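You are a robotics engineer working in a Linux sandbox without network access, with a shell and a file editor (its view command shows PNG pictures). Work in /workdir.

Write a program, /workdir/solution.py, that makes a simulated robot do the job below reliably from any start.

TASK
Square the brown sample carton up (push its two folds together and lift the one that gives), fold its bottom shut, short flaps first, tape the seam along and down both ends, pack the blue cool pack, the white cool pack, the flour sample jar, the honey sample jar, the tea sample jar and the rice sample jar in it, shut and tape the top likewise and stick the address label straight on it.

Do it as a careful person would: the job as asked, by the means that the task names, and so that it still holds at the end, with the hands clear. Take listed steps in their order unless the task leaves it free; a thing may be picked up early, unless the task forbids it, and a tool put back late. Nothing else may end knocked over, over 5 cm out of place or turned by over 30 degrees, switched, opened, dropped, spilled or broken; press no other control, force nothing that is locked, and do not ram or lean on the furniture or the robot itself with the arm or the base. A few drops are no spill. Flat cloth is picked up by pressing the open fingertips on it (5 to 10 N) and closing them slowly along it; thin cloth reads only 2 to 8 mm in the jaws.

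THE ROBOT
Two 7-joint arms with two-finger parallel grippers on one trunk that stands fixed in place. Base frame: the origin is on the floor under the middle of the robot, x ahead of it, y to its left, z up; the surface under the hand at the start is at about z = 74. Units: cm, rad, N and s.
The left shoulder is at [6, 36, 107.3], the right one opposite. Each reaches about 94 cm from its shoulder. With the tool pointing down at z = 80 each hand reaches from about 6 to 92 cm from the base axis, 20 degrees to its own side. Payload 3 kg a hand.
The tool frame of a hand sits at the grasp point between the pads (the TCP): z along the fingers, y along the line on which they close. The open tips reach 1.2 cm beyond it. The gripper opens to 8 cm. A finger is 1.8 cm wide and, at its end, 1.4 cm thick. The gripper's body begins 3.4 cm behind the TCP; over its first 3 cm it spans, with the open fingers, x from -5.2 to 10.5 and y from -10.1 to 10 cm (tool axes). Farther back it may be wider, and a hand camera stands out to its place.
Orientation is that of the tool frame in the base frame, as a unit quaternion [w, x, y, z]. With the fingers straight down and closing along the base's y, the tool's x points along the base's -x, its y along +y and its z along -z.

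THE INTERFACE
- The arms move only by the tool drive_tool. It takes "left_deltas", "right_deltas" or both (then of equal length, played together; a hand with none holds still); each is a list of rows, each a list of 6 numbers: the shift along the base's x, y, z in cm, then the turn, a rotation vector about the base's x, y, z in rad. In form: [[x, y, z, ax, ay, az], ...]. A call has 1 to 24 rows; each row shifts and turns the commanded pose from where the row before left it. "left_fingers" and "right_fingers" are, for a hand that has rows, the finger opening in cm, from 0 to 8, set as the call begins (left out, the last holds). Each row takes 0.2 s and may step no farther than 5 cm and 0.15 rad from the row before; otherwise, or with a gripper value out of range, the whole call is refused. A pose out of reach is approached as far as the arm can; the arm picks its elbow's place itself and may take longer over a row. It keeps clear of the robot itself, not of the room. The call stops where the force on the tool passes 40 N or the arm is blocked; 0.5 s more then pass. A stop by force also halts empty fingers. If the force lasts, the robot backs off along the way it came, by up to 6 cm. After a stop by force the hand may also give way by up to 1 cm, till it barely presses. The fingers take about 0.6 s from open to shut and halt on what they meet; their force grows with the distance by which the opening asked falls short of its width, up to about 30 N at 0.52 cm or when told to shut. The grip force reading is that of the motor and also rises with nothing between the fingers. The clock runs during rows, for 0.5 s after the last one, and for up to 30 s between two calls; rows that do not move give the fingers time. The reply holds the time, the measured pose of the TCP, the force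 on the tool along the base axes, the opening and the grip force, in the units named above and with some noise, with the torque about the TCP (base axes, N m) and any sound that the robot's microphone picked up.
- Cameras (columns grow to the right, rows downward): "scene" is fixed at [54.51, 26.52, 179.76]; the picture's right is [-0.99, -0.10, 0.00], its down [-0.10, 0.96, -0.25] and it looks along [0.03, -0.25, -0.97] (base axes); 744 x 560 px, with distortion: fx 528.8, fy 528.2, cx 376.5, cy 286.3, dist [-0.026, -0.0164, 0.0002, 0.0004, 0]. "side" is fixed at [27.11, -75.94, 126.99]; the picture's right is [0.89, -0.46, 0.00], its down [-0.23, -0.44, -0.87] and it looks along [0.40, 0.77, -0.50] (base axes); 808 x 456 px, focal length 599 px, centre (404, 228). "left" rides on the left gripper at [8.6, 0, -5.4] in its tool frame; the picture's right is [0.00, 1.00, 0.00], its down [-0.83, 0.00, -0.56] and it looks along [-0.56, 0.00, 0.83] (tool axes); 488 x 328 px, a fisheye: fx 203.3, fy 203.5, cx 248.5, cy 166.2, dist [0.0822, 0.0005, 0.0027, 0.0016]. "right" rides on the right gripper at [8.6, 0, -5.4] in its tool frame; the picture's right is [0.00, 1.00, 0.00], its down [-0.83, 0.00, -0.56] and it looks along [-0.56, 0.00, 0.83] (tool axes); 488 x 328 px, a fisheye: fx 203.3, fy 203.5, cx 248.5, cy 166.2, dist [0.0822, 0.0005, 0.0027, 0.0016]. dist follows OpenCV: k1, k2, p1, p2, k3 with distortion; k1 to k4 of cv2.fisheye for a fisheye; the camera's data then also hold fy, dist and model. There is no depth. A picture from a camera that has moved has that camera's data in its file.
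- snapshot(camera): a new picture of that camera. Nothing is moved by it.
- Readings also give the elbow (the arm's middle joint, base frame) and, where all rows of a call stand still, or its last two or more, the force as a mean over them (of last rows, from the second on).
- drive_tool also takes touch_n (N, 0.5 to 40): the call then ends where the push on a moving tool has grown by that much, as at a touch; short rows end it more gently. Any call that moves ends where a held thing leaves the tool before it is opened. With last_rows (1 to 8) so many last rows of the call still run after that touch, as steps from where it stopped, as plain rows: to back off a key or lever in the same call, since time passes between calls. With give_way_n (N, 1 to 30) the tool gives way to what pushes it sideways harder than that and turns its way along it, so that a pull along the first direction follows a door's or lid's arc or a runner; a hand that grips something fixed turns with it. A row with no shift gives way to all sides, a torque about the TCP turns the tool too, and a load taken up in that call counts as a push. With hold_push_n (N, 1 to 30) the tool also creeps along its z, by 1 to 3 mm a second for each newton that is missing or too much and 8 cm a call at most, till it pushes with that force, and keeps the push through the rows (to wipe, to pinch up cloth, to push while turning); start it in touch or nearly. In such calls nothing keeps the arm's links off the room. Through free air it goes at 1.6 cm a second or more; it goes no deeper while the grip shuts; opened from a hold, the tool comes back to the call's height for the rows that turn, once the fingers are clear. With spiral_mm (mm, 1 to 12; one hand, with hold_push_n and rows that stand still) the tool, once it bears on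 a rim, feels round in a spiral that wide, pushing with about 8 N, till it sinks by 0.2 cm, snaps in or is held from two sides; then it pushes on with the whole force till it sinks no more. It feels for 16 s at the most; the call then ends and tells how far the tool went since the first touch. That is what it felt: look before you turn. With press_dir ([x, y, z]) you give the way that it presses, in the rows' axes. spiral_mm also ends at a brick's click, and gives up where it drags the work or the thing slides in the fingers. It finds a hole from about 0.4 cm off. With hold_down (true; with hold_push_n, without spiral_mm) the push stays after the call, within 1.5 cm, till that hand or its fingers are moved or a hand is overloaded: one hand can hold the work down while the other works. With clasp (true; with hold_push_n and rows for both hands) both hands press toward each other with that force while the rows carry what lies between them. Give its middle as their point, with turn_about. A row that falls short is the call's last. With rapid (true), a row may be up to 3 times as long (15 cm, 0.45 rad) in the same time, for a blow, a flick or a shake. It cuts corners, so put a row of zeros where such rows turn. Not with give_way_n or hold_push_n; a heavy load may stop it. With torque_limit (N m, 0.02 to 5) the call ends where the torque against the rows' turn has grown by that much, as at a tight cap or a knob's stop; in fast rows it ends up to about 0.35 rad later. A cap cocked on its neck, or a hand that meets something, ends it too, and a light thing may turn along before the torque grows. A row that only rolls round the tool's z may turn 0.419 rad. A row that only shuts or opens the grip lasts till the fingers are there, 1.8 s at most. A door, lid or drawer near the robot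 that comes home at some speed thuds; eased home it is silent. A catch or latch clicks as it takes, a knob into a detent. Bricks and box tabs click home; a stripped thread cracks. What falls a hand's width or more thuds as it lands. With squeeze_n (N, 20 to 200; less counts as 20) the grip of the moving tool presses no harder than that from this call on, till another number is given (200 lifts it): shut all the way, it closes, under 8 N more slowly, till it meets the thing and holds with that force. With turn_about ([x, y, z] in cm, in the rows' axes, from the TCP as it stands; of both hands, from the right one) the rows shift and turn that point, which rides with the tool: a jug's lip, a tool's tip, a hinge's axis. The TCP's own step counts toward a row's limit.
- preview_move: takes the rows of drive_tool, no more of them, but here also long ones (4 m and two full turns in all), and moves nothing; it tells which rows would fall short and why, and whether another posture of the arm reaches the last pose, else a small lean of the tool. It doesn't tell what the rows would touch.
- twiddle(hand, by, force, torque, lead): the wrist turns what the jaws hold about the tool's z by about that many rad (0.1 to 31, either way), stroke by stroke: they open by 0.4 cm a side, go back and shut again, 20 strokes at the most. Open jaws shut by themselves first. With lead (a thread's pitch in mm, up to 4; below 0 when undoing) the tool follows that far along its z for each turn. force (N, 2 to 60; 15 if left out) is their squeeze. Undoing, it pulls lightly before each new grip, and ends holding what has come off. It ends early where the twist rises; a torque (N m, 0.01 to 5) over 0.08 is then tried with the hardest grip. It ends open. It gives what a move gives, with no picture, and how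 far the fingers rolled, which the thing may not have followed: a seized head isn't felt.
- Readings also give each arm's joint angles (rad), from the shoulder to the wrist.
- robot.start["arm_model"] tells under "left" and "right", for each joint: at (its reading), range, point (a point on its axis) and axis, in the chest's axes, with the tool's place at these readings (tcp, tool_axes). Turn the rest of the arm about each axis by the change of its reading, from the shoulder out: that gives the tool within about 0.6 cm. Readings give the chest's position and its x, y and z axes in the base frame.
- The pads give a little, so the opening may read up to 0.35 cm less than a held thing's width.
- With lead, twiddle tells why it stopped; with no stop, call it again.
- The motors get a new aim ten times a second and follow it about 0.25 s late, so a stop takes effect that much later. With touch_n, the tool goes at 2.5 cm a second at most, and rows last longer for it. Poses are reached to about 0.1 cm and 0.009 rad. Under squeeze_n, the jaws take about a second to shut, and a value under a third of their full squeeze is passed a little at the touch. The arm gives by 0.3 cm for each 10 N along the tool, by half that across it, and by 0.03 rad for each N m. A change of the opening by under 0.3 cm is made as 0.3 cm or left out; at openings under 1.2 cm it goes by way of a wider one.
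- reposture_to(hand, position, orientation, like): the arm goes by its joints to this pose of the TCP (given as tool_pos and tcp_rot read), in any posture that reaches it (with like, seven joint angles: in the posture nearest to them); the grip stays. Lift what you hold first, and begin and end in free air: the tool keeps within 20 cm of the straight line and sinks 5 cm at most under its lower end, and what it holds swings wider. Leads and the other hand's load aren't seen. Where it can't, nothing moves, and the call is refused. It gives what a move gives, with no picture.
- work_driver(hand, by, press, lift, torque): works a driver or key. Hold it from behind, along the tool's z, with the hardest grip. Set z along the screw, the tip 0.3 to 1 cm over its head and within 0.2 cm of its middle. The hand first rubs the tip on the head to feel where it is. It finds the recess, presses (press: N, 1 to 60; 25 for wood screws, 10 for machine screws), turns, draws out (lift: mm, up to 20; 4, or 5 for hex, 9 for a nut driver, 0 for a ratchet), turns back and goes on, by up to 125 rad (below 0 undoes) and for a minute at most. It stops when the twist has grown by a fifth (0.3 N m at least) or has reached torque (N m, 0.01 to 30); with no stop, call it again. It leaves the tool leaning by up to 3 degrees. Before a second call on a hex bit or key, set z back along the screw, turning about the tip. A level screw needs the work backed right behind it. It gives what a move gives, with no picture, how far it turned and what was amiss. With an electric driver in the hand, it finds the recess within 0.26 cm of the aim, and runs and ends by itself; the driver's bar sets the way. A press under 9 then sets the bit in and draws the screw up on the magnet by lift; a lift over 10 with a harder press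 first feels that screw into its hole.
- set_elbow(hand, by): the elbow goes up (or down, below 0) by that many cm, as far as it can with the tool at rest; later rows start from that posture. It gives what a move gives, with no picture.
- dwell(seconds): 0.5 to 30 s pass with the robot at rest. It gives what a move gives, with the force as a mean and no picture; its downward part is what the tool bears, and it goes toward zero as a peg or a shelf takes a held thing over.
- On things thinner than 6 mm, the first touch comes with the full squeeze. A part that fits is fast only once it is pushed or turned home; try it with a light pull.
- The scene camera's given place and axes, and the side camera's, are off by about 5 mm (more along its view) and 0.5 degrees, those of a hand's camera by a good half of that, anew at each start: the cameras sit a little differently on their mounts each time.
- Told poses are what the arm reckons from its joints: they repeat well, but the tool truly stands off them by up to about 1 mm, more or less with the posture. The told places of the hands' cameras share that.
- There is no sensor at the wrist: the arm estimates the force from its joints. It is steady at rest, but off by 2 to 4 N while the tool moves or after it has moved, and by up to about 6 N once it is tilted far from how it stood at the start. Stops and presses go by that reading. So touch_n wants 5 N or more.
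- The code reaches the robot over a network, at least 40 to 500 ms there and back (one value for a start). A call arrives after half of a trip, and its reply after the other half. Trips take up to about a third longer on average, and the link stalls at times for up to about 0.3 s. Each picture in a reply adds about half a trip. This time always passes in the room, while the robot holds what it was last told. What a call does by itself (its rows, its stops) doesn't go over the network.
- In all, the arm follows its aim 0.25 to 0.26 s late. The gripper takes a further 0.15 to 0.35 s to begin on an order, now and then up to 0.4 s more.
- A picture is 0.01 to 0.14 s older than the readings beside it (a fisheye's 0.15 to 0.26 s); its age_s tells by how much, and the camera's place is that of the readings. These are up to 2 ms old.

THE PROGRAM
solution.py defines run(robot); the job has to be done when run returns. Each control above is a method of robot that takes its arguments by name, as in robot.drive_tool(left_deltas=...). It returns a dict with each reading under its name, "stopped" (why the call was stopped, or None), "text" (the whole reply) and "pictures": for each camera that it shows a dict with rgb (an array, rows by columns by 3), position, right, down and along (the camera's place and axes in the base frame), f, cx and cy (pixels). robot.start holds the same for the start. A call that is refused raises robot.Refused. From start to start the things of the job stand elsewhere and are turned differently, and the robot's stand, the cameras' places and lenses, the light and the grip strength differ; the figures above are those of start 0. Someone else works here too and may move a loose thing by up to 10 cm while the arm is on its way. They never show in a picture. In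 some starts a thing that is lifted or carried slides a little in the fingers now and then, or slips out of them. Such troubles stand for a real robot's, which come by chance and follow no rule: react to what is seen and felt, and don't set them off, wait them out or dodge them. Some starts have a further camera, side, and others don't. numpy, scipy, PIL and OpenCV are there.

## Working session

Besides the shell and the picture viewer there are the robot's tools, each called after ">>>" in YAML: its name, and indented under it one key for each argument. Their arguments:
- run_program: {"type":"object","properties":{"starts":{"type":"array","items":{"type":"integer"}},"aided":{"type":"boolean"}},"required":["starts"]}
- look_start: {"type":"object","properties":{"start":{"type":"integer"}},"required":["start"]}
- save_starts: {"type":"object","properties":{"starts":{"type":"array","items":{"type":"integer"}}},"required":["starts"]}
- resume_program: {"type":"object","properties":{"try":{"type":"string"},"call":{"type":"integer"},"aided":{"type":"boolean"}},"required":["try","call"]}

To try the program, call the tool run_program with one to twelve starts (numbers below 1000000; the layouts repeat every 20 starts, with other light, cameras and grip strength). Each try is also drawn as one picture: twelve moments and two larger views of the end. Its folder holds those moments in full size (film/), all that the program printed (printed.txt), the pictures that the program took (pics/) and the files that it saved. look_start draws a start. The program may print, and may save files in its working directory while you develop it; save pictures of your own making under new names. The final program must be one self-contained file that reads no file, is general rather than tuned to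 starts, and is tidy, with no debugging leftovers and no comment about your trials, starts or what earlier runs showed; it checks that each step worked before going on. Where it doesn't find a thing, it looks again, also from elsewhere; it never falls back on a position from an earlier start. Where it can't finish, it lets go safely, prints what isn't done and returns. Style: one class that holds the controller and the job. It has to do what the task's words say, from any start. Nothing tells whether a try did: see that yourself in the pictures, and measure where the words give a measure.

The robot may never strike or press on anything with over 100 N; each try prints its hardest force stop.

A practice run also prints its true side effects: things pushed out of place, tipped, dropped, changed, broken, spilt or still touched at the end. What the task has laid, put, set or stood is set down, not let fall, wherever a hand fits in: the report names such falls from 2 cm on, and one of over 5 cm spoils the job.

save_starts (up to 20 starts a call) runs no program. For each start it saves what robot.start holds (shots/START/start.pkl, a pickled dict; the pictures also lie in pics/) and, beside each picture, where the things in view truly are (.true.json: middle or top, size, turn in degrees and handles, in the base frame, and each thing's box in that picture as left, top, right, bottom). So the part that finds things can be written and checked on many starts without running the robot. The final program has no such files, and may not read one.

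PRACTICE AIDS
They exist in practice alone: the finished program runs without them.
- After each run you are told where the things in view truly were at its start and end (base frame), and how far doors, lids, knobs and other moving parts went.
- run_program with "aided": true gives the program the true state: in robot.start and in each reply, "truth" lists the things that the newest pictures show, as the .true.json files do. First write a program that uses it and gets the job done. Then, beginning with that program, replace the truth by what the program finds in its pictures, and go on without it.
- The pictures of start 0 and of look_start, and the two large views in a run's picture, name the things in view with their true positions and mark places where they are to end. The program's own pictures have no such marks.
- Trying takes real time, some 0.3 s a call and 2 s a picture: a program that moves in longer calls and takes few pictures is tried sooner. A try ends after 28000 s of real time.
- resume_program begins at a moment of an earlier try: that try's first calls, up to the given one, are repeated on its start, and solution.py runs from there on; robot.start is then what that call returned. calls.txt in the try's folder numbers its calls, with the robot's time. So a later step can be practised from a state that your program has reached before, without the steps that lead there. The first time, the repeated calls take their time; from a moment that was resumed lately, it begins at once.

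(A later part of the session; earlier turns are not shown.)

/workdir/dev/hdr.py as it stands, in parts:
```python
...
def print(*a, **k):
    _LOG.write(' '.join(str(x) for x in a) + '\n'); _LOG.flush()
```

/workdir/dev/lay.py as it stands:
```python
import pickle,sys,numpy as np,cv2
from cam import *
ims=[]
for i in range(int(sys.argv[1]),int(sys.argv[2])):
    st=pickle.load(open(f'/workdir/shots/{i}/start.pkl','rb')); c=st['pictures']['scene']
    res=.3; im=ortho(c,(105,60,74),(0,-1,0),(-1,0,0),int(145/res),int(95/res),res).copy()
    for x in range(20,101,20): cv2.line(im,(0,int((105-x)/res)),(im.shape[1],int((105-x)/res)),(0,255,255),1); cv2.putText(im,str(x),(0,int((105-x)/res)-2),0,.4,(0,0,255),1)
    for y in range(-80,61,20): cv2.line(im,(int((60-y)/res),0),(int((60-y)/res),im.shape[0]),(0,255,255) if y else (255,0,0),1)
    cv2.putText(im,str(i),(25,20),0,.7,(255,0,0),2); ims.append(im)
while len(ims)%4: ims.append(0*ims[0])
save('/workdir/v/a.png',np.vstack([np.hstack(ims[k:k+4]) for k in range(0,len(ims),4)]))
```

```bash
cd /workdir/dev; cat mk.sh lg hdr.py cam.py lib0.py
```

```text
#!/bin/bash
cd /workdir/dev; cat hdr.py cam.py lib0.py "$@" > /workdir/solution.py; python3 -m py_compile /workdir/solution.py
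#!/bin/bash
d=$(ls -d /workdir/runs/*/ | tail -${2:-1} | head -1); echo $d; tail -${3:-70} $d/log.txt | cut -c1-${1:-200}; tail -5 $d/printed.txt
_LOG = open('log.txt', 'w')
def print(*a, **k):
    _LOG.write(' '.join(str(x) for x in a) + '\n'); _LOG.flush()
import numpy as np, cv2, pickle, json
def project(c, P):
    P = np.asarray(P, float); d = P - np.asarray(c['position'])
    x, y, z = d @ np.asarray(c['right']), d @ np.asarray(c['down']), d @ np.asarray(c['along'])
    k = c.get('dist'); fy = c.get('fy', c['f'])
    if c.get('model') == 'fisheye':
        r = np.hypot(x, y) + 1e-9; t = np.arctan2(r, z); t2 = t * t
        td = t * (1 + t2 * (k[0] + t2 * (k[1] + t2 * (k[2] + t2 * k[3])))); u, v = td * x / r, td * y / r
    else:
        u, v = x / z, y / z
        if k is not None:
            r2 = u * u + v * v; g = 1 + r2 * (k[0] + r2 * (k[1] + r2 * k[4]))
            u, v = u * g + 2 * k[2] * u * v + k[3] * (r2 + 2 * u * u), v * g + k[2] * (r2 + 2 * v * v) + 2 * k[3] * u * v
    return np.stack([c['f'] * u + c['cx'], fy * v + c['cy']], -1)
def ray(c, uv):
    uv = np.asarray(uv, float); k = c.get('dist')
    u, v = (uv[..., 0] - c['cx']) / c['f'], (uv[..., 1] - c['cy']) / c.get('fy', c['f'])
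    if c.get('model') == 'fisheye':
        td = np.hypot(u, v) + 1e-9; t = td.copy()
        for _ in range(20):
            t2 = t * t; t = td / (1 + t2 * (k[0] + t2 * (k[1] + t2 * (k[2] + t2 * k[3]))))
        x, y, z = np.sin(t) * u / td, np.sin(t) * v / td, np.cos(t)
    else:
        x, y = u, v
        if k is not None:
            for _ in range(10):
                r2 = x * x + y * y; g = 1 + r2 * (k[0] + r2 * (k[1] + r2 * k[4]))
                x, y = (u - 2 * k[2] * x * y - k[3] * (r2 + 2 * x * x)) / g, (v - k[2] * (r2 + 2 * y * y) - 2 * k[3] * x * y) / g
        z = np.ones_like(x)
    d = x[..., None] * np.asarray(c['right']) + y[..., None] * np.asarray(c['down']) + z[..., None] * np.asarray(c['along'])
    return d / np.linalg.norm(d, axis=-1, keepdims=True)
def on_z(c, uv, z):
    d = ray(c, uv); p = np.asarray(c['position']); return p + d * ((z - p[2]) / d[..., 2])[..., None]
def ortho(c, o, ex, ey, nx, ny, res):
    """picture of the plane o + i*res*ex + j*res*ey"""
    i, j = np.meshgrid(np.arange(nx) * res, np.arange(ny) * res)
    P = np.asarray(o, float) + i[..., None] * np.asarray(ex, float) + j[..., None] * np.asarray(ey, float)
    uv = project(c, P).astype(np.float32)
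    return cv2.remap(c['rgb'], uv[..., 0], uv[..., 1], cv2.INTER_CUBIC)
def triang(obs):
    A = np.zeros((3, 3)); b = np.zeros(3)
    for c, uv in obs:
        d = ray(c, np.array(uv, float)); M = np.eye(3) - np.outer(d, d); A += M; b += M @ np.asarray(c['position'])
    return np.linalg.solve(A, b)
def loadpic(path):
    if path.endswith('.pkl'): return pickle.load(open(path, 'rb'))['pic']
    c = json.load(open(path.replace('.png', '.json'))); c['rgb'] = cv2.imread(path)[..., ::-1].copy(); return c
def save(path, rgb): cv2.imwrite(path, np.ascontiguousarray(rgb[..., ::-1]))
import numpy as np, cv2, time, pickle
from scipy.spatial.transform import Rotation as Rot
np.set_printoptions(precision=2, suppress=True, linewidth=170)
V = lambda *a: np.array(a, float)
def unit(v):
    v = np.asarray(v, float); return v / np.linalg.norm(v)
def rot(axis, deg):
    return Rot.from_rotvec(unit(axis) * np.radians(deg)).as_matrix()
X, Y, Z = np.eye(3)
DOWN = np.diag([-1., 1, -1])
def frame(z, x):
    z = unit(z); x = unit(x - z * np.dot(x, z)); return np.column_stack([x, np.cross(z, x), z])
def frame_zy(z, y):
    z = unit(z); y = unit(y - z * np.dot(y, z)); return np.column_stack([np.cross(y, z), y, z])
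class Dev:
    budget = 400; stops = 0
    def __init__(s, robot):
        s.r = robot; s.last = robot.start; s.n = 0; s.saved = 0; s.cmd = {h: (s.pos(h), s.ori(h)) for h in ('left', 'right')}
    def pos(s, h): return np.array(s.last[h + '_tool_pos'], float)
    def ori(s, h):
        w, x, y, z = s.last[h + '_tcp_rot']; return Rot.from_quat([x, y, z, w]).as_matrix()
    def force(s, h): return np.array(s.last[h + '_force'], float)
    def width(s, h): return s.last[h + '_gripper_width']
    def call(s, name, **kw):
        t = time.time()
        if s.n > s.budget or s.stops > 6: raise SystemExit('budget')
        r = getattr(s.r, name)(**kw); s.n += 1
        if 'left_tool_pos' in r: s.last = r
        s.dt = time.time() - t
        s.stops += 'passed its limit' in str(r.get('stopped')) or 'blocked' in str(r.get('stopped'))
        for h in ('left', 'right'):
            if name == 'drive_tool' and h + '_deltas' in kw:
                p, R = s.cmd[h]
                for d in kw[h + '_deltas']:
                    p = p + np.array(d[:3]); R = Rot.from_rotvec(d[3:]).as_matrix() @ R
                s.cmd[h] = (p, R)
            if name in ('reposture_to',) or r['stopped'] or 'out of reach' in r['text'] or 'hold_push_n' in kw or 'give_way_n' in kw: s.cmd[h] = (s.pos(h), s.ori(h))
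        return r
    def show(s, tag='', hands=('left', 'right'), q=False):
        r = s.last
        out = f"[{s.n}] {r['t']:.0f}s {tag}"
        for h in hands:
            out += f" {h[0].upper()}{s.pos(h).round(2).tolist()} F{s.force(h).round(0).astype(int).tolist()} w{s.width(h):.2f}"
            if q: out += f" q{np.array(r[h+'_joint angles']).round(1).tolist()}"
        out += ' ' + s.angs()
        for line in r['text'].split('\n'):
            if line and not line.startswith(('t:', 'left_', 'right_', 'chest', 'left joints allow', 'right joints allow', 'stops so far')): out += '\n     | ' + line[:150]
        print(out.replace(', ', ','))
    def truth(s, r=None, keys=('',)):
        r = r or s.last
        for t in r.get('truth', []) or []:
            if any(k in t['name'] for k in keys):
                n = t['name'].replace('brown sample carton', 'C')
                if 'moves' in t: print('     T', n, 'now', t['now'], 'c', t['centre'], 'piv', t['pivot'], 'ax', t['axis'])
                else: print('     T', n, {k: v for k, v in t.items() if k not in ('name', 'box')})
    def path(s, paths, step=4.0, turn=0.13, fingers=None, tag='', quiet=False, **kw):
        """paths: {hand: [(p, R), ...]} way points with equal counts"""
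        hands = list(paths); cur = {h: s.cmd[h] for h in hands}
        rows = {h: [] for h in hands}
        for i in range(len(paths[hands[0]])):
            d = {}
            for h in hands:
                p, R = paths[h][i]
                p = cur[h][0] if p is None else np.asarray(p, float); R = cur[h][1] if R is None else R
                d[h] = (p - cur[h][0], Rot.from_matrix(R @ cur[h][1].T).as_rotvec()); cur[h] = (p, R)
            n = max(1, *[int(np.ceil(max(np.linalg.norm(a) / step, np.linalg.norm(b) / turn) - 1e-6)) for a, b in d.values()])
            for h in hands: rows[h] += [list(map(float, np.r_[d[h][0] / n, d[h][1] / n]))] * n
        N = len(rows[hands[0]])
        for k in range(0, N, 24):
            a = {h + '_deltas': rows[h][k:k + 24] for h in hands}
            for h, w in (fingers or {}).items(): a[h + '_fingers'] = float(w)
            r = s.call('drive_tool', **a, **kw)
            if r['stopped']: break
        if not quiet: s.show(tag, hands)
        return r
    def go(s, h, p=None, R=None, w=None, **kw):
        return s.path({h: [(p, R)]}, fingers=None if w is None else {h: w}, **kw)
    def by(s, h, d, **kw): return s.go(h, s.cmd[h][0] + np.asarray(d, float), **kw)
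    def grip(s, h, w, rows=4, tag='grip', **kw):
        r = s.call('drive_tool', **{h + '_deltas': [[0] * 6] * rows, h + '_fingers': float(w)}, **kw); s.show(tag, [h]); return r
    def snap(s, cam, name=None):
        r = s.call('snapshot', camera=cam); p = r['pictures'][cam]
        s.saved += 1
        pickle.dump({'pic': p, 'read': {k: v for k, v in s.last.items() if k != 'pictures'}, 'truth': r.get('truth')}, open(f'{name or s.saved}_{cam}.pkl', 'wb'))
        s.lastsnap = r
        return p
    def look(s, h, eye, at, up=None, **kw):
        """put the hand camera at eye, looking at a point; up = direction of the picture's top"""
        al = unit(np.asarray(at, float) - eye)
        dn = -np.asarray(up if up is not None else -X, float); dn = unit(dn - al * (dn @ al)); rt = np.cross(dn, al)
        C = np.column_stack([V(0, 1, 0), unit(V(-.83, 0, -.56)), unit(V(-.56, 0, .83))])
        R = np.column_stack([rt, dn, al]) @ C.T
        R = Rot.from_matrix(R).as_matrix()
        return s.go(h, np.asarray(eye, float) - R @ V(8.6, 0, -5.4), R, **kw)
    keys = None
    def angs(s, r=None):
        r = r or s.last; o = []
        for t in r.get('truth', []) or []:
            n = t['name'].replace('brown sample carton', '').strip()
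            if 'moves' in t:
                k = ''.join(w[0] if w != 'back' else 'k' for w in n.split()[:2])
                if s.keys is None or k in s.keys: o.append(k + f"={t['now']:.0f}")
            elif n == '': o.append(f"C{t['centre']}y{t['yaw']:.0f}t{t['tilt']}")
        return ' '.join(sorted(o))
    def rows(s, tag='', **kw):
        kw = {k: (np.array([list(r) + [0] * (6 - len(r)) for r in v], float).tolist() if k.endswith('deltas') else v) for k, v in kw.items()}
        r = s.call('drive_tool', **kw); s.show(tag); return r
    def tv(s, name, key='now'):
        for t in s.last['truth']:
            if t['name'].endswith(name): return t[key]
```

```bash
cd /workdir/dev; cat p1.py p2lib.py p3lib.py
```

```text
ZT = 74.0
def sind(a): return np.sin(np.radians(a))
def cosd(a): return np.cos(np.radians(a))
def square(s, A, ex, shift, over=147):
    ey = np.cross(Z, ex)
    RL = lambda lean: rot(ex, -lean) @ frame(-Z, ey)
    RR = lambda tilt: rot(ex, tilt) @ frame(-Z, -ex)
    cl, cr = V(-.9, 0, 1.2), V(0, -4, 1.2)
    LP = lambda p, lean=6: (p - RL(lean) @ cl, RL(lean))
    RP = lambda p, tilt=7: (p - RR(tilt) @ cr, RR(tilt))
    pl, pr = A + .4 * ey + .38 * Z, A - 41.6 * ey + .85 * Z
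    s.path({'left': [LP(pl + 10 * Z)], 'right': [RP(pr + 10 * Z)]}, fingers={'left': 4, 'right': 8}, quiet=True)
    s.path({'left': [LP(pl)], 'right': [RP(pr)]}, step=2.5, quiet=True)
    def squeeze(): return (s.force('left') - s.force('right')) @ ey / 2
    f0 = squeeze()
    for i in range(15):
        pl = pl - .1 * ey; pr = pr + .1 * ey
        s.path({'left': [LP(pl)] * 2, 'right': [RP(pr)] * 2}, quiet=True)
        if squeeze() - f0 > 5: break
    s.show('pinched')
    pr = pr + 3 * Z + .15 * ey
    s.path({'left': [LP(pl)], 'right': [RP(pr)]}, step=.6, tag='lift')
    top = 0
    for i in range(25):
        pr = pr + .2 * ey
        s.path({'left': [LP(pl)] * 2, 'right': [RP(pr)] * 2}, quiet=True)
        f = squeeze() - f0; top = max(top, f); print('  ', round(f, 1), s.tv('left wall'))
        if f < top - 2.5 or s.tv('left wall') > 6: break
    def arc(th): return -(24 + 17 * cosd(th) + .4 * sind(th) - .3) * ey + 17 * sind(th) * Z
    L, R = [], []
    for th in np.arange(20, 81, 5):
        k = np.interp(th, [30, 75], [0, 1])
        a = A + shift * k + (.38 + np.interp(th, [20, 35], [0, 1.2])) * Z - .2 * ey
        L.append(LP(a, np.interp(th, [40, 75], [6, 28]))); R.append(RP(a + arc(th)))
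    for k in range(0, len(L), 3): s.path({'left': L[k:k + 3], 'right': R[k:k + 3]}, step=2, tag=f'arc{k}')
    th = 82.; p = a + arc(th) - 1.0 * Z
    s.path({'left': [LP(a - .4 * Z, 28)], 'right': [RP(p)]}, step=.5, tag='level')
    for i in range(20):
        if s.force('right')[2] > 12: break
        p = p - .2 * Z; s.path({'right': [RP(p)]}, quiet=True)
    s.show('pressed'); z0 = p[2] + .35 - 17 * sind(th)
    s.path({'left': [(s.cmd['left'][0] + 1 * ey, None)]}, step=.25); s.show()
    s.path({'left': [(s.cmd['left'][0] + 3 * ey + 1 * Z, None), (s.cmd['left'][0] + 16 * ey + 25 * Z, RL(0))]})
    while th < over - 1:
        n = min(th + 4, over)
        rad = -cosd(th) * ey + sind(th) * Z
        fr = s.force('right') @ rad
        p = p + 17 * ((cosd(th) - cosd(n)) * ey + (sind(n) - sind(th)) * Z) + np.clip((fr - np.interp(th, [95, 125], [13, 6])) / 60, -.15, .3) * rad
        th = n
        s.path({'right': [RP(p)] * 2}, tag=f'{th:.0f} fr{fr:.0f}')
        if th > 115: th = 180 - np.degrees(np.arcsin(min(1, ((s.pos('right') + s.ori('right') @ cr)[2] - z0 + .35 * cosd(th)) / 17)))
    s.snap('side')
    back = [RP(p + 17 * ((cosd(th) - cosd(n)) * ey + (sind(n) - sind(th)) * Z) + .6 * Z) for n in np.linspace(th, 100, 7)]
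    s.path({'right': back + [(back[-1][0] + 6 * Z - 3 * ey, None)]}, step=2, tag='released')
    s.snap('side'); s.show()
def run(robot):
    s = Dev(robot); s.keys = ('lw', 'rw', 'kw')
    s.snap('side')
    square(s, V(59, 3.5, ZT), X, V(-1, -12, 0))
ZT = 74.0
def sind(a): return np.sin(np.radians(a))
def cosd(a): return np.cos(np.radians(a))
def clasp_poses(c, e, half, roll, t=33, M=np.eye(3)):
    out = {}
    for h, sg in (('left', 1), ('right', -1)):
        n = sg * e
        R = M @ rot(e, roll) @ frame(-n * cosd(t) - Z * sind(t), Z)
        out[h] = (c + M @ n * half - R @ V(.9, 0, 1.2), R)
    return out
def both(s, seq, **kw): return s.path({h: [q[h] for q in seq] for h in ('left', 'right')}, **kw)
def clasp(s, c, e, half, roll, w=5, want=7):
    both(s, [clasp_poses(c + 14 * Z, e, half + 4, roll), clasp_poses(c, e, half + 2.5, roll)], fingers={'left': w, 'right': w}, tag='near')
    f = lambda: (s.force('left') - s.force('right')) @ e / 2
    half += .5; both(s, [clasp_poses(c, e, half, roll)] * 2, step=1, quiet=True); f0 = -1
    for i in range(8):
        half -= .25; both(s, [clasp_poses(c, e, half, roll)] * 2, tag=f'half{half}')
        if f() - f0 > want: break
    return half
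def cpose(s):
    """carton frame from truth: centre of walls, long axis e, 'bottom' direction b"""
    r = s.call('snapshot', camera='side')
    T = {t['name'].replace('brown sample carton', '').strip(): t for t in r['truth']}
    return T
def turn_over(s, c, e, half, mid0, mid1, lows, a0=-45, a1=45, t=10, w=3, want=7):
    """c clasp point, mid0 tube middle now, mid1 place (x,y) after, lows=(half height now, half height after)"""
    P = lambda c, half, roll: clasp_poses(c, e, half, roll, t)
    both(s, [P(c + 10 * Z, half + 4, a0), P(c, half + 1.2, a0)], fingers={'left': w, 'right': w}, tag='near')
    f = lambda: (s.force('left') - s.force('right')) @ e / 2
    half += .2
    for i in range(8):
        half -= .25; both(s, [P(c, half, a0)] * 2, quiet=True)
        if f() > want: break
    s.show(f'clasped {half:.2f}')
    seq = []
    for a in np.linspace(0, a1 - a0, 10):
        k = a / (a1 - a0); low = lows[1] * abs(sind(a)) + lows[0] * abs(cosd(a))
        mid = np.r_[mid0[:2] * (1 - k) + np.asarray(mid1) * k, ZT + low + 1.2]
        seq.append(P(mid + rot(e, a) @ (c - mid0), half, a0 + a))
    both(s, seq, step=2, tag='turned'); s.show(q=True)
    c = mid + rot(e, a) @ (c - mid0) - 1.2 * Z
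    both(s, [P(c, half, a1)] * 2, step=.5, tag='down')
    both(s, [P(c, half + 2, a1)], step=.7, tag='open')
    return c
def flap_pose(c, n, half, th, r, phi, side):
    """shut finger end on the outer face of a flap hinged at c + n*half, folded by th"""
    d = Z * cosd(th) - n * sind(th); o = n * cosd(th) + Z * sind(th)
    R = frame(-n * sind(phi) - Z * cosd(phi), side)
    tip = c + n * half + r * d + o * (.35 + 1.4 * abs(sind(90 - phi - th)))
    return tip - 1.2 * R[:, 2], R
def flap_open(c, n, half, th, r, phi, side):
    """inner finger of an open hand on the outer face of a flap hinged at c + n*half"""
    d = Z * cosd(th) - n * sind(th); o = n * cosd(th) + Z * sind(th)
    R = frame(-n * sind(phi) - Z * cosd(phi), side)
    tip = c + n * half + r * d + o * (.18 + .7 * abs(sind(90 - phi - th)))
    return tip - R @ V(0, -4.7 * np.sign(R[:, 1] @ n), 1.2), R
def flap_any(c, n, half, th, r, R):
    """shut fingers in any orientation"""
    d = Z * cosd(th) - n * sind(th); o = n * cosd(th) + Z * sind(th)
    tip = c + n * half + r * d + o * (.18 + .9 * abs(R[:, 0] @ o) + 1.4 * abs(R[:, 1] @ o))
    return tip - 1.2 * R[:, 2], R
def mid_of(s):
    t = [t for t in s.last['truth'] if t['name'].endswith('carton')][0]
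    i = [t for t in s.last['truth'] if t['name'].endswith('inside')]
    return t, i
class Gun:
    def __init__(g, h, yaw, beta=30, along=3.0):
        u = rot(Z, yaw) @ X; v = np.cross(Z, u)
        g.R = rot(v, -beta) @ frame(-Z, -u); g.p = h + along * u
        G = np.column_stack([u, v, Z]); g.Rg = G.T @ g.R; g.pg = G.T @ (g.p - h)
    def pose(g, roller, al, sd):
        uu = -cosd(al) * sd - sind(al) * Z; vv = -sind(al) * sd + cosd(al) * Z
        M = np.column_stack([uu, vv, np.cross(uu, vv)])
        return roller + M @ (g.pg - V(23.26, -3.08, 0)), M @ g.Rg
def gun9():
    u = rot(Z, 10) @ X; v = np.cross(Z, u)
    return Gun(V(60.9, -52.1, 76.9) - 9.28 * u - 1.81 * v, 10)
def extra(s, r=None):
    r = r or s.last
    for t in r['truth']:
        if 'tape' in t['name']: print('    ', {k: v for k, v in t.items() if k != 'box'})
```

```bash
cd /workdir/dev; cat p4.py p5.py p6.py p7.py kin.py t.py
```

```text
def run(robot):
    s = Dev(robot); s.keys = ('lw', 'lb', 'rb', 'fb', 'kb')
    c = V(56.1 + 1, -17.8, 92.3)
    def P(th, out=0, r=4.2):
        phi = np.interp(th, [45, 100], [35, 15])
        return {h: flap_open(c, sg * Y, 12.2 + out, th, r, phi, -X) for h, sg in (('left', 1), ('right', -1))}
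    both(s, [P(0, 8), P(0, 2)], fingers={'left': 8, 'right': 8}, tag='ready')
    for a, b in ((0, 45), (45, 90), (90, 120), (120, 132), (132, 138)):
        both(s, [P(t) for t in np.linspace(a, b, 7)], step=1, tag=f'th{b}')
    s.snap('side')
    s.call('dwell', seconds=20); s.show('held')
    both(s, [P(t) for t in (120, 100, 80, 60)] + [P(50, 7)], step=1.5, tag='off')
    s.go('left', V(45, 20, 105), DOWN, quiet=True)
    c = V(56.1, -17.8, 0); R0 = rot(Z, -90) @ DOWN
    s.go('right', s.cmd['right'][0] + 12 * Z, quiet=True)
    s.go('right', c + V(-8.7, 0, 106), R0, w=4)
    s.go('right', c + V(-8.7, 0, 99.5), R0, step=2); s.grip('right', 0)
    c1 = V(54, -14, 0)
    s.path({'right': [(c + (c1 - c) * k + rot(Z, 90 * k) @ V(-8.7, 0, 99.6), rot(Z, 90 * k) @ R0) for k in np.linspace(0, 1, 10)]}, turn=.08, step=1.5, tag='yawed')
    s.grip('right', 8); s.by('right', 6 * Z)
    s.snap('side'); s.show(); s.truth(s.lastsnap, keys=('inside', 'wall'))
    c = c1 + 92.7 * Z
    az = unit(Y - X); RL = frame(-az * sind(45) - Z * cosd(45), Z)
    def Q(a, b, out=0, ds=0):
        return {'left': flap_any(c, Y, 8.7 + out, a, 5.5, RL), 'right': flap_open(c + ds * X, -Y, 8.7 + out, b, 5, np.interp(b, [30, 80], [35, 45]), -X)}
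    q = Q(0, 0, 5); both(s, [{h: (p + 10 * Z, R) for h, (p, R) in q.items()}, q, Q(0, 0, 1.5)], fingers={'left': 0, 'right': 8}, tag='ready')
    for a, b in ((0, 30), (30, 60)): both(s, [Q(t, t) for t in np.linspace(a, b, 5)], step=1, tag=f'th{b}')
    s.snap('side')
    both(s, [Q(70, 70), Q(78, 80, 0, 2), Q(84, 90, 0, 4)], step=1, tag='th90')
    both(s, [Q(84, 93, 0, 4)], step=1, tag='th93')
    s.snap('side')
    p = s.cmd['left'][0]; tip = p + 1.2 * RL[:, 2]
    s.grip('left', 6); s.by('left', V(-3, c[1] - tip[1], 0), step=1)
    for i in range(4): s.by('left', -.3 * Z)
    s.snap('side'); s.snap('scene')
    s.by('right', V(0, -6, 8)); s.snap('side'); s.show()
def run(robot):
    s = Dev(robot); s.keys = ('fb', 'kb'); g = gun9()
    s.by('left', -.25 * Z)
    s.path({'right': [(V(55, -45, 102), None), (g.p + 14 * Z, g.R)]}, fingers={'right': 6}, quiet=True)
    s.go('right', g.p, step=2, quiet=True); s.grip('right', 0, rows=6)
    s.by('right', V(0, 0, 4), step=1, quiet=True); s.by('right', V(0, 0, 20), step=2)
    e = rot(Z, 10) @ X; sd = -e; c = V(55.35, -14.6, 92.9); far = c + 12.4 * e
    G = lambda p, al: g.pose(p, al, sd)
    s.path({'right': [G(V(70, -35, 100), 60), G(far + 4 * e + 5 * Z, 85), G(far + 3 * e - 6 * Z, 85)]}, step=2, turn=.1, tag='at wall'); s.show(q=True)
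    s.snap('scene'); s.snap('left')
    for d in (1.8, 1.5, 1.2, 1.0, .8):
        s.path({'right': [G(far + d * e - 6 * Z, 85)] * 2}, step=.3, tag=f'd{d}')
        if s.force('right') @ e > 4: break
    s.call('dwell', seconds=1); s.snap('scene'); extra(s, s.lastsnap)
    for z in (-4, -2, 0): s.path({'right': [G(far + d * e + z * Z, 85)] * 2}, step=.5, tag=f'z{z}')
    s.snap('side')
    s.path({'right': [G(far + d * (cosd(a) * e + sind(a) * Z), 85) for a in (20, 45, 70, 90)]}, step=.3, tag='edge')
    for k in (2, 5, 8): s.path({'right': [G(far + d * Z + k * sd, 85 - 2 * k)] * 2}, step=.5, tag=f'k{k}')
    s.snap('scene'); extra(s, s.lastsnap); s.snap('left'); s.snap('side'); extra(s, s.lastsnap)
def run(robot):
    s = Dev(robot); s.keys = ('fb', 'kb'); g = gun9()
    e = rot(Z, 10) @ X; sd = -e; c = V(55.35, -14.6, 92.9); far = c + 12.4 * e; near = c - 12.4 * e; l = np.cross(Z, e)
    G = lambda p, al: g.pose(p, al, sd); d = .8
    s.cmd['right'] = G(far + d * Z + 8 * sd, 69)
    s.by('left', 2 * Z, step=.5)
    RL = frame(-l * sind(50) - Z * cosd(50), Z)
    tip = lambda p: p - RL @ V(-.9, 0, 1.2)
    s.path({'left': [(s.cmd['left'][0] + 12 * l + 2 * Z, None), (tip(c + 9 * l + 3 * Z), RL), (tip(c + 6.5 * l + .5 * Z), RL)]}, fingers={'left': 8})
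    for i in range(6):
        s.by('left', -.25 * Z)
        if s.force('left')[2] > 13: break
    s.snap('left')
    for k in (14, 20, 24.8): s.path({'right': [G(far + d * Z + k * sd, 62)] * 2}, step=1, tag=f'k{k}')
    s.snap('left')
    s.path({'right': [G(near + d * (cosd(a) * Z + sind(a) * sd), 60) for a in (20, 45, 70, 90)]}, step=.3, tag='edge')
    for z in (1, 2, 4, 6): s.path({'right': [G(near + d * sd - z * Z, 60)] * 2}, step=.5, tag=f'z{z}')
    s.snap('side')
    for al in (66, 72): s.path({'right': [G(near + (d + (al - 60) * .04) * sd - 6 * Z, al)] * 2}, turn=.05, tag=f'al{al}')
    s.snap('side')
    for k in (1, 2, 4): s.path({'right': [G(near + (d + .5 + k) * sd - 6 * Z + k * Z, 72)] * 2}, step=.5, tag=f'off{k}')
    s.snap('side')
def run(robot):
    s = Dev(robot); s.keys = ('lb', 'rb')
    c = V(56.1 + 2.7, -17.8, 92.3)
    def P(th, out=0, r=4.2):
        phi = np.interp(th, [45, 100, 150], [35, 15, 8])
        return {h: flap_open(c, sg * Y, 12.2 + out, th, r, phi, -X) for h, sg in (('left', 1), ('right', -1))}
    def cyc(top, hold):
        both(s, [P(t) for t in np.linspace(70, top, 10)], step=1, tag=f'to {top}')
        for k in range(0, hold, 30): s.call('dwell', seconds=min(30, hold - k))
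        s.show(f'held {hold}')
        both(s, [P(t) for t in np.linspace(top, 70, 6)], step=1.5, tag='rest')
    both(s, [P(0, 8), P(0, 2)], fingers={'left': 8, 'right': 8}, tag='ready')
    both(s, [P(t) for t in np.linspace(0, 70, 8)], step=1, quiet=True)
    cyc(130, 0); cyc(130, 0); cyc(130, 0); cyc(130, 10); cyc(130, 30); cyc(130, 60); cyc(145, 0); cyc(155, 0); cyc(155, 10)
import numpy as np
from scipy.spatial.transform import Rotation as Rot
class Arm:
    def __init__(s, m, chest=(0, 0, 107.3)):
        s.at = np.array(m['at']); s.lo, s.hi = np.array(m['range']).T
        s.pt = np.array(m['point']) + chest; s.ax = np.array(m['axis']); s.ax /= np.linalg.norm(s.ax, axis=1)[:, None]
        s.tcp = np.array(m['tcp']) + chest; s.R = np.array(m['tool_axes']).T
    def fk(s, q):
        R = np.eye(3); t = np.zeros(3); P = []; A = []
        for i in range(7):
            P.append(R @ s.pt[i] + t); A.append(R @ s.ax[i])
            a = s.ax[i]; K = np.array([[0, -a[2], a[1]], [a[2], 0, -a[0]], [-a[1], a[0], 0]]); d = q[i] - s.at[i]
            Ri = np.eye(3) + np.sin(d) * K + (1 - np.cos(d)) * K @ K
            t = t + R @ (s.pt[i] - Ri @ s.pt[i]); R = R @ Ri
        return R @ s.tcp + t, R @ s.R, np.array(P), np.array(A)
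    def ik(s, p, R, q, n=60, center=0.0):
        q = np.array(q, float)
        for it in range(n):
            p0, R0, P, A = s.fk(q)
            e = np.r_[(p - p0) / 30, Rot.from_matrix(R @ R0.T).as_rotvec()]
            if np.linalg.norm(e) < 2e-4 and (not center or it > 15): break
            J = np.vstack([np.cross(A, p0 - P).T / 30, A.T])
            m = (2 * q - s.lo - s.hi) / (s.hi - s.lo); w = 1 / (1 + 20 * m ** 8)
            Jw = J * w; Ji = Jw.T @ np.linalg.inv(Jw @ J.T + 1e-4 * np.eye(6))
            dq = Ji @ e
            if center: dq += (np.eye(7) - Ji @ J) @ (-center * m ** 5)
            dq *= min(1, .3 / np.abs(dq).max()); q = np.clip(q + dq, s.lo + .01, s.hi - .01)
        return q, np.linalg.norm(e)
    def margin(s, q): return np.minimum(q - s.lo, s.hi - q)
    def follow(s, poses, q, center=0.2):
        p0, R0 = s.fk(q)[:2]; out = []
        for p, R in poses:
            rv = Rot.from_matrix(R @ R0.T).as_rotvec(); n = int(max(np.linalg.norm(p - p0) / 6, np.linalg.norm(rv) / .25)) + 1
            for k in range(1, n + 1): q, e = s.ik(p0 + (p - p0) * k / n, Rot.from_rotvec(rv * k / n).as_matrix() @ R0, q, center=center)
            out.append((q, e)); p0, R0 = p, R
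        return out
import pickle,numpy as np,sys
exec(open('lib0.py').read()); exec(open('p2lib.py').read()); exec(open('p3lib.py').read())
from kin import Arm
st=pickle.load(open('/workdir/shots/9/start.pkl','rb')); A={h:Arm(st['arm_model'][h]) for h in ('left','right')}
Q0={'left':np.array([-.4,0.3,-0.3,1.9,0.1,1.2,-.5]),'right':np.array([0.1,0.3,0.1,1.9,0,1.2,0.3])}
def run(h,P):
    out=9;qs=[]
    for (qq,er) in A[h].follow(P,Q0[h]):
        m=A[h].margin(qq); out=min(out,m.min() if er<2e-3 else -er,qq[3]-.45 if er<2e-3 else 9); qs.append(qq)
    return out,qs
def pts(h,q):
    t,R,P,_=A[h].fk(q); W=t-20.7*R[:,2]
    L=[P[1],P[3],P[5],W,t-9*R[:,2]]
    return np.vstack([np.linspace(a,b,8) for a,b in zip(L,L[1:])])
def dist(ql,qr): return np.linalg.norm(pts('left',ql)[:,None]-pts('right',qr)[None],axis=2).min()
g=Gun(V(0,0,0),0,20)
def score(cx,cy,hd):
    sd=rot(Z,hd)@X; a=-sd; m=rot(Z,-90)@sd; o={}
    def add(k,v): o[k]=min(o.get(k,99),v)
    for zt in (92.9,84.6):
        c=V(cx,cy,zt); far=c-13.6*sd; near=c+13.6*sd
        seq=[(far-3*sd-6*Z,82),(far+1.2*Z,82),(c+5*a+1.2*Z,82),(c+1.2*Z,60),(near+1.2*Z,40),(near-6*Z,40),(near-6*Z,55)]
        v,qr=run('right',[g.pose(p,al,sd) for p,al in seq]); add('gun',v)
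        az=unit(m+sd); RL=frame(-az*sind(40)-Z*cosd(40),Z); R2=frame(-m*sind(45)-Z*cosd(45),Z)
        v,ql=run('left',[(c+10*m+4*sd+7*Z,RL),(c+4*sd+Z,RL),(c+6*m+Z,R2)]); add('hold',v)
        add('d1',min(dist(ql[1],q) for q in qr[:3])); add('d2',min(dist(ql[2],q) for q in qr[2:]))
        for h,n in (('left',a),('right',-a)):
            add('sh'+h[0],run(h,[flap_open(c,n,14,0,4.2,25,m),flap_open(c,n,12.2,150,4.2,8,m)])[0])
        RB=frame(m*sind(30)-Z*cosd(30),Z); add('far',run('right',[(c-11*m+7*Z+3*a,RB),(c-3*m+Z+3*a,RB)])[0])
    for h,n in (('left',m),('right',-m)):
        P=[clasp_poses(V(cx,cy,z),m,11,r,10)[h] for z,r in ((90,0),(90,-45),(90,45),(83,45),(83,-45))]
        add('cl'+h[0],run(h,P)[0])
    return ' '.join(f'{k}{v:5.2f}' if k[0]!='d' else f'{k} {v:2.0f}' for k,v in o.items())
for cx,hds in ((46,(230,240)),(50,(220,230)),(54,(215,225)),(58,(205,215)),(61,(200,210))):
    for cy in (-10,-18):
        for hd in hds: print(cx,cy,hd,score(cx,cy,hd),flush=True)
```

```bash
cd /workdir/dev; python3 lay.py 0 20; ls ../shots/0 ../shots/0/pics; python3 -c "
import json
for t in json.load(open('/workdir/shots/0/pics/000_scene.true.json')): print(t)
" | cut -c1-260
```

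```text
../shots/0:
pics
start.pkl

../shots/0/pics:
000_left.json
000_left.png
000_left.true.json
000_right.json
000_right.png
000_right.true.json
000_scene.json
000_scene.png
000_scene.true.json
000_side.json
000_side.png
000_side.true.json
time_s
things
```

View /workdir/start0/pics/000_scene.png

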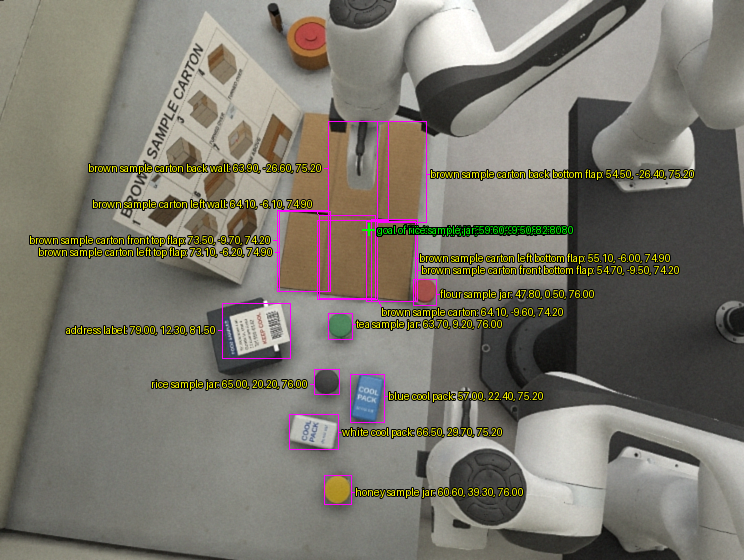

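View /workdir/v/a.png

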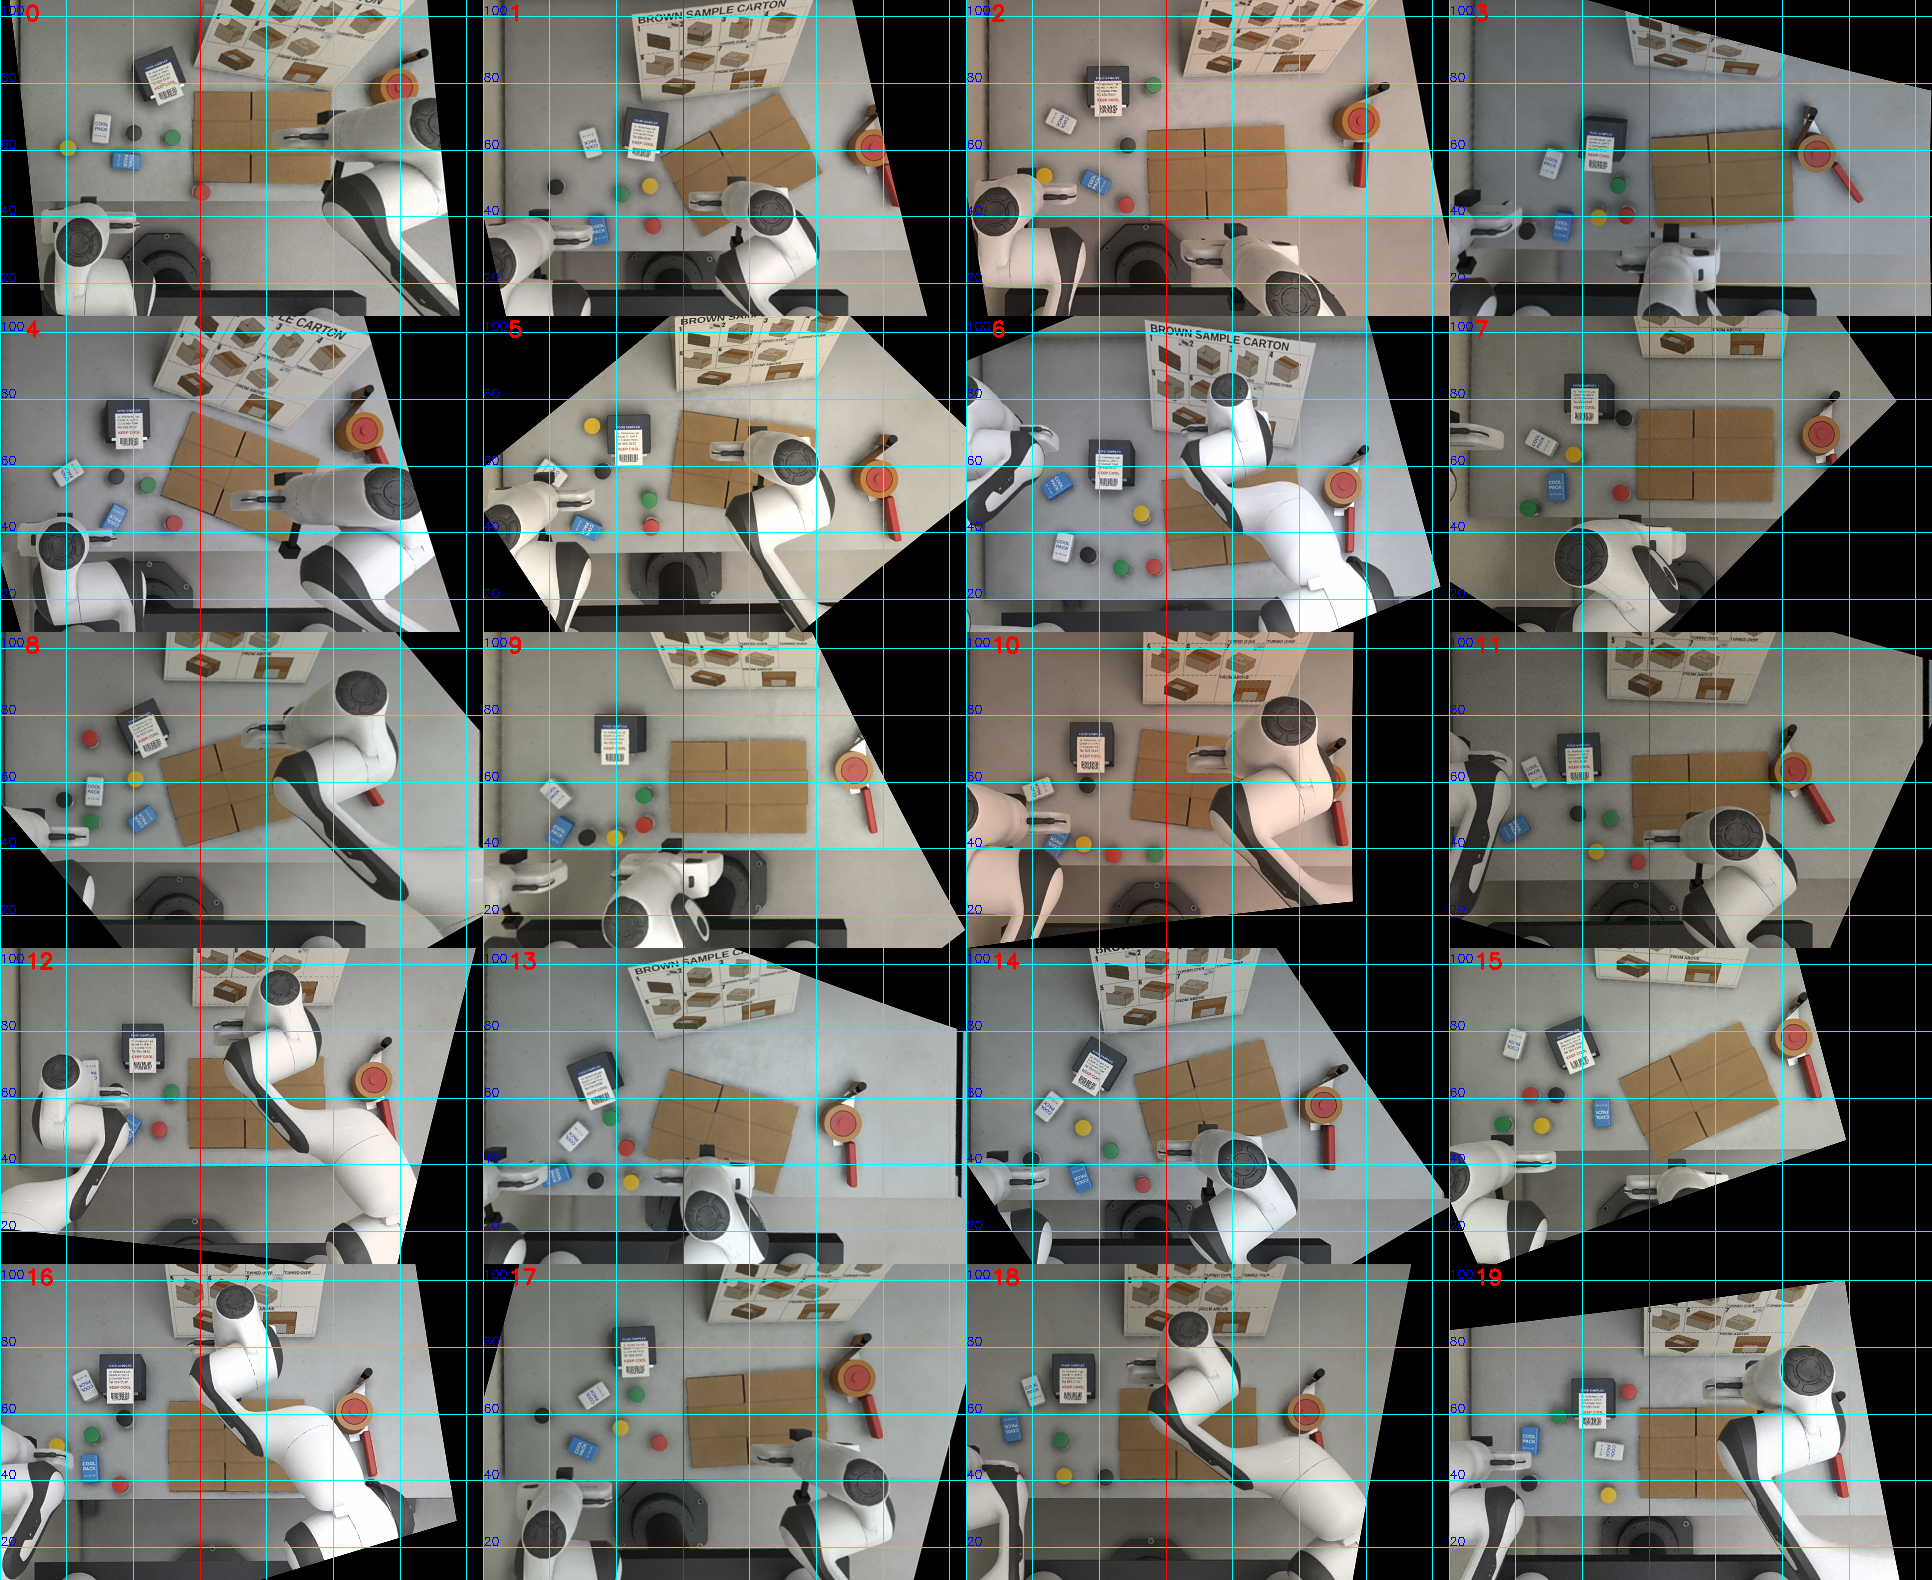

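```bash
cd /workdir/dev; cat lay.py; python3 -c "
import json
for t in json.load(open('/workdir/shots/0/pics/000_scene.true.json'))['things']: print(t)
" | cut -c1-300; ls ../runs | tail -3; ls ../runs/028*
```

```text
import pickle,sys,numpy as np,cv2
from cam import *
ims=[]
for i in range(int(sys.argv[1]),int(sys.argv[2])):
    st=pickle.load(open(f'/workdir/shots/{i}/start.pkl','rb')); c=st['pictures']['scene']
    res=.3; im=ortho(c,(105,60,74),(0,-1,0),(-1,0,0),int(145/res),int(95/res),res).copy()
    for x in range(20,101,20): cv2.line(im,(0,int((105-x)/res)),(im.shape[1],int((105-x)/res)),(0,255,255),1); cv2.putText(im,str(x),(0,int((105-x)/res)-2),0,.4,(0,0,255),1)
    for y in range(-80,61,20): cv2.line(im,(int((60-y)/res),0),(int((60-y)/res),im.shape[0]),(0,255,255) if y else (255,0,0),1)
    cv2.putText(im,str(i),(25,20),0,.7,(255,0,0),2); ims.append(im)
while len(ims)%4: ims.append(0*ims[0])
save('/workdir/v/a.png',np.vstack([np.hstack(ims[k:k+4]) for k in range(0,len(ims),4)]))
{'name': 'brown sample carton', 'centre': [64.1, -9.6, 74.2], 'size': [24.0, 10.1, 0.4], 'yaw': -91.0, 'tilt': 0, 'foot_top_z': [74.0, 74.3], 'box': [317, 220, 377, 299]}
{'name': 'blue cool pack', 'centre': [57.0, 22.4, 75.2], 'size': [5.0, 8.5, 2.4], 'yaw': 174.0, 'tilt': 0, 'foot_top_z': [74.0, 76.4], 'box': [350, 374, 384, 422]}
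{'name': 'brown sample carton inside', 'top': [59.6, -9.5, 82.8], 'size': [22.8, 15.8], 'yaw': -91.0}
{'name': 'white cool pack', 'centre': [66.5, 29.7, 75.2], 'size': [5.0, 8.5, 2.4], 'yaw': -96.0, 'tilt': 0, 'foot_top_z': [74.0, 76.4], 'box': [289, 414, 338, 449]}
{'name': 'flour sample jar', 'centre': [47.8, 0.5, 76.0], 'size': [4.7, 4.7, 4.1], 'yaw': 0.0, 'tilt': 0, 'foot_top_z': [74.0, 78.1], 'box': [413, 279, 436, 305]}
{'name': 'honey sample jar', 'centre': [60.6, 39.3, 76.0], 'size': [4.7, 4.7, 4.1], 'yaw': -96.0, 'tilt': 0, 'foot_top_z': [74.0, 78.1], 'box': [324, 475, 351, 504]}
{'name': 'tea sample jar', 'centre': [63.7, 9.2, 76.0], 'size': [4.7, 4.7, 4.1], 'yaw': -168.0, 'tilt': 0, 'foot_top_z': [74.0, 78.1], 'box': [328, 313, 352, 339]}
{'name': 'rice sample jar', 'centre': [65.0, 20.2, 76.0], 'size': [4.7, 4.7, 4.1], 'yaw': 169.0, 'tilt': 0, 'foot_top_z': [74.0, 78.1], 'box': [314, 369, 339, 394]}
{'name': 'address label', 'centre': [79.0, 12.3, 81.5], 'size': [7.6, 11.4, 0.0], 'yaw': -68.0, 'tilt': 0, 'foot_top_z': [81.4, 81.6], 'box': [222, 303, 290, 358]}
{'name': 'brown sample carton left wall', 'centre': [64.1, -6.1, 74.9], 'moves': 'turns', 'axis': [-1.0, 0.01, 0.0], 'pivot': [64.0, -14.6, 75.0], 'now': 2.0, 'shut_open': [90.0, 0.0], 'box': [319, 215, 375, 298]}
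{'name': 'brown sample carton left bottom flap', 'centre': [55.1, -6.0, 74.9], 'handles': [[51.6, -8.6, 75.0]], 'moves': 'turns', 'axis': [-0.01, -1.0, 0.03], 'pivot': [59.4, -6.0, 74.9], 'now': 0.0, 'shut_open': [90.0, 0.0], 'box': [366, 221, 415, 301]}
{'name': 'brown sample carton front bottom flap', 'centre': [54.7, -9.5, 74.2], 'handles': [[51.3, -5.5, 74.2]], 'moves': 'turns', 'axis': [0.01, 1.0, 0.0], 'pivot': [59.0, -9.5, 74.2], 'now': 0.0, 'shut_open': [90.0, 0.0], 'box': [371, 219, 417, 301]}
{'name': 'brown sample carton back wall', 'centre': [63.9, -26.6, 75.2], 'moves': 'turns', 'axis': [-1.0, 0.01, 0.0], 'pivot': [63.7, -38.6, 75.0], 'now': 178.0, 'shut_open': [90.0, 0.0], 'box': [328, 121, 388, 220]}
{'name': 'brown sample carton back bottom flap', 'centre': [54.5, -26.4, 75.2], 'handles': [[51.0, -30.3, 75.2]], 'moves': 'turns', 'axis': [-0.01, -1.0, 0.0], 'pivot': [58.8, -26.5, 75.2], 'now': 0.0, 'shut_open': [90.0, 0.0], 'box': [377, 121, 426, 222]}
{'name': 'brown sample carton left top flap', 'centre': [73.1, -6.2, 74.9], 'handles': [[76.6, -6.2, 74.9]], 'moves': 'turns', 'axis': [0.01, 1.0, -0.03], 'pivot': [68.8, -6.1, 74.9], 'now': 0.0, 'shut_open': [90.0, 0.0], 'box': [279, 211, 330, 291]}
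{'name': 'brown sample carton front top flap', 'centre': [73.5, -9.7, 74.2], 'handles': [[76.9, -9.7, 74.2]], 'moves': 'turns', 'axis': [-0.01, -1.0, 0.0], 'pivot': [69.1, -9.6, 74.2], 'now': 0.0, 'shut_open': [90.0, 0.0], 'box': [277, 210, 328, 291]}
026_start9
027_start9
028_start9
calls.txt
film
film.png
log.txt
pics
printed.txt
solution.py
```

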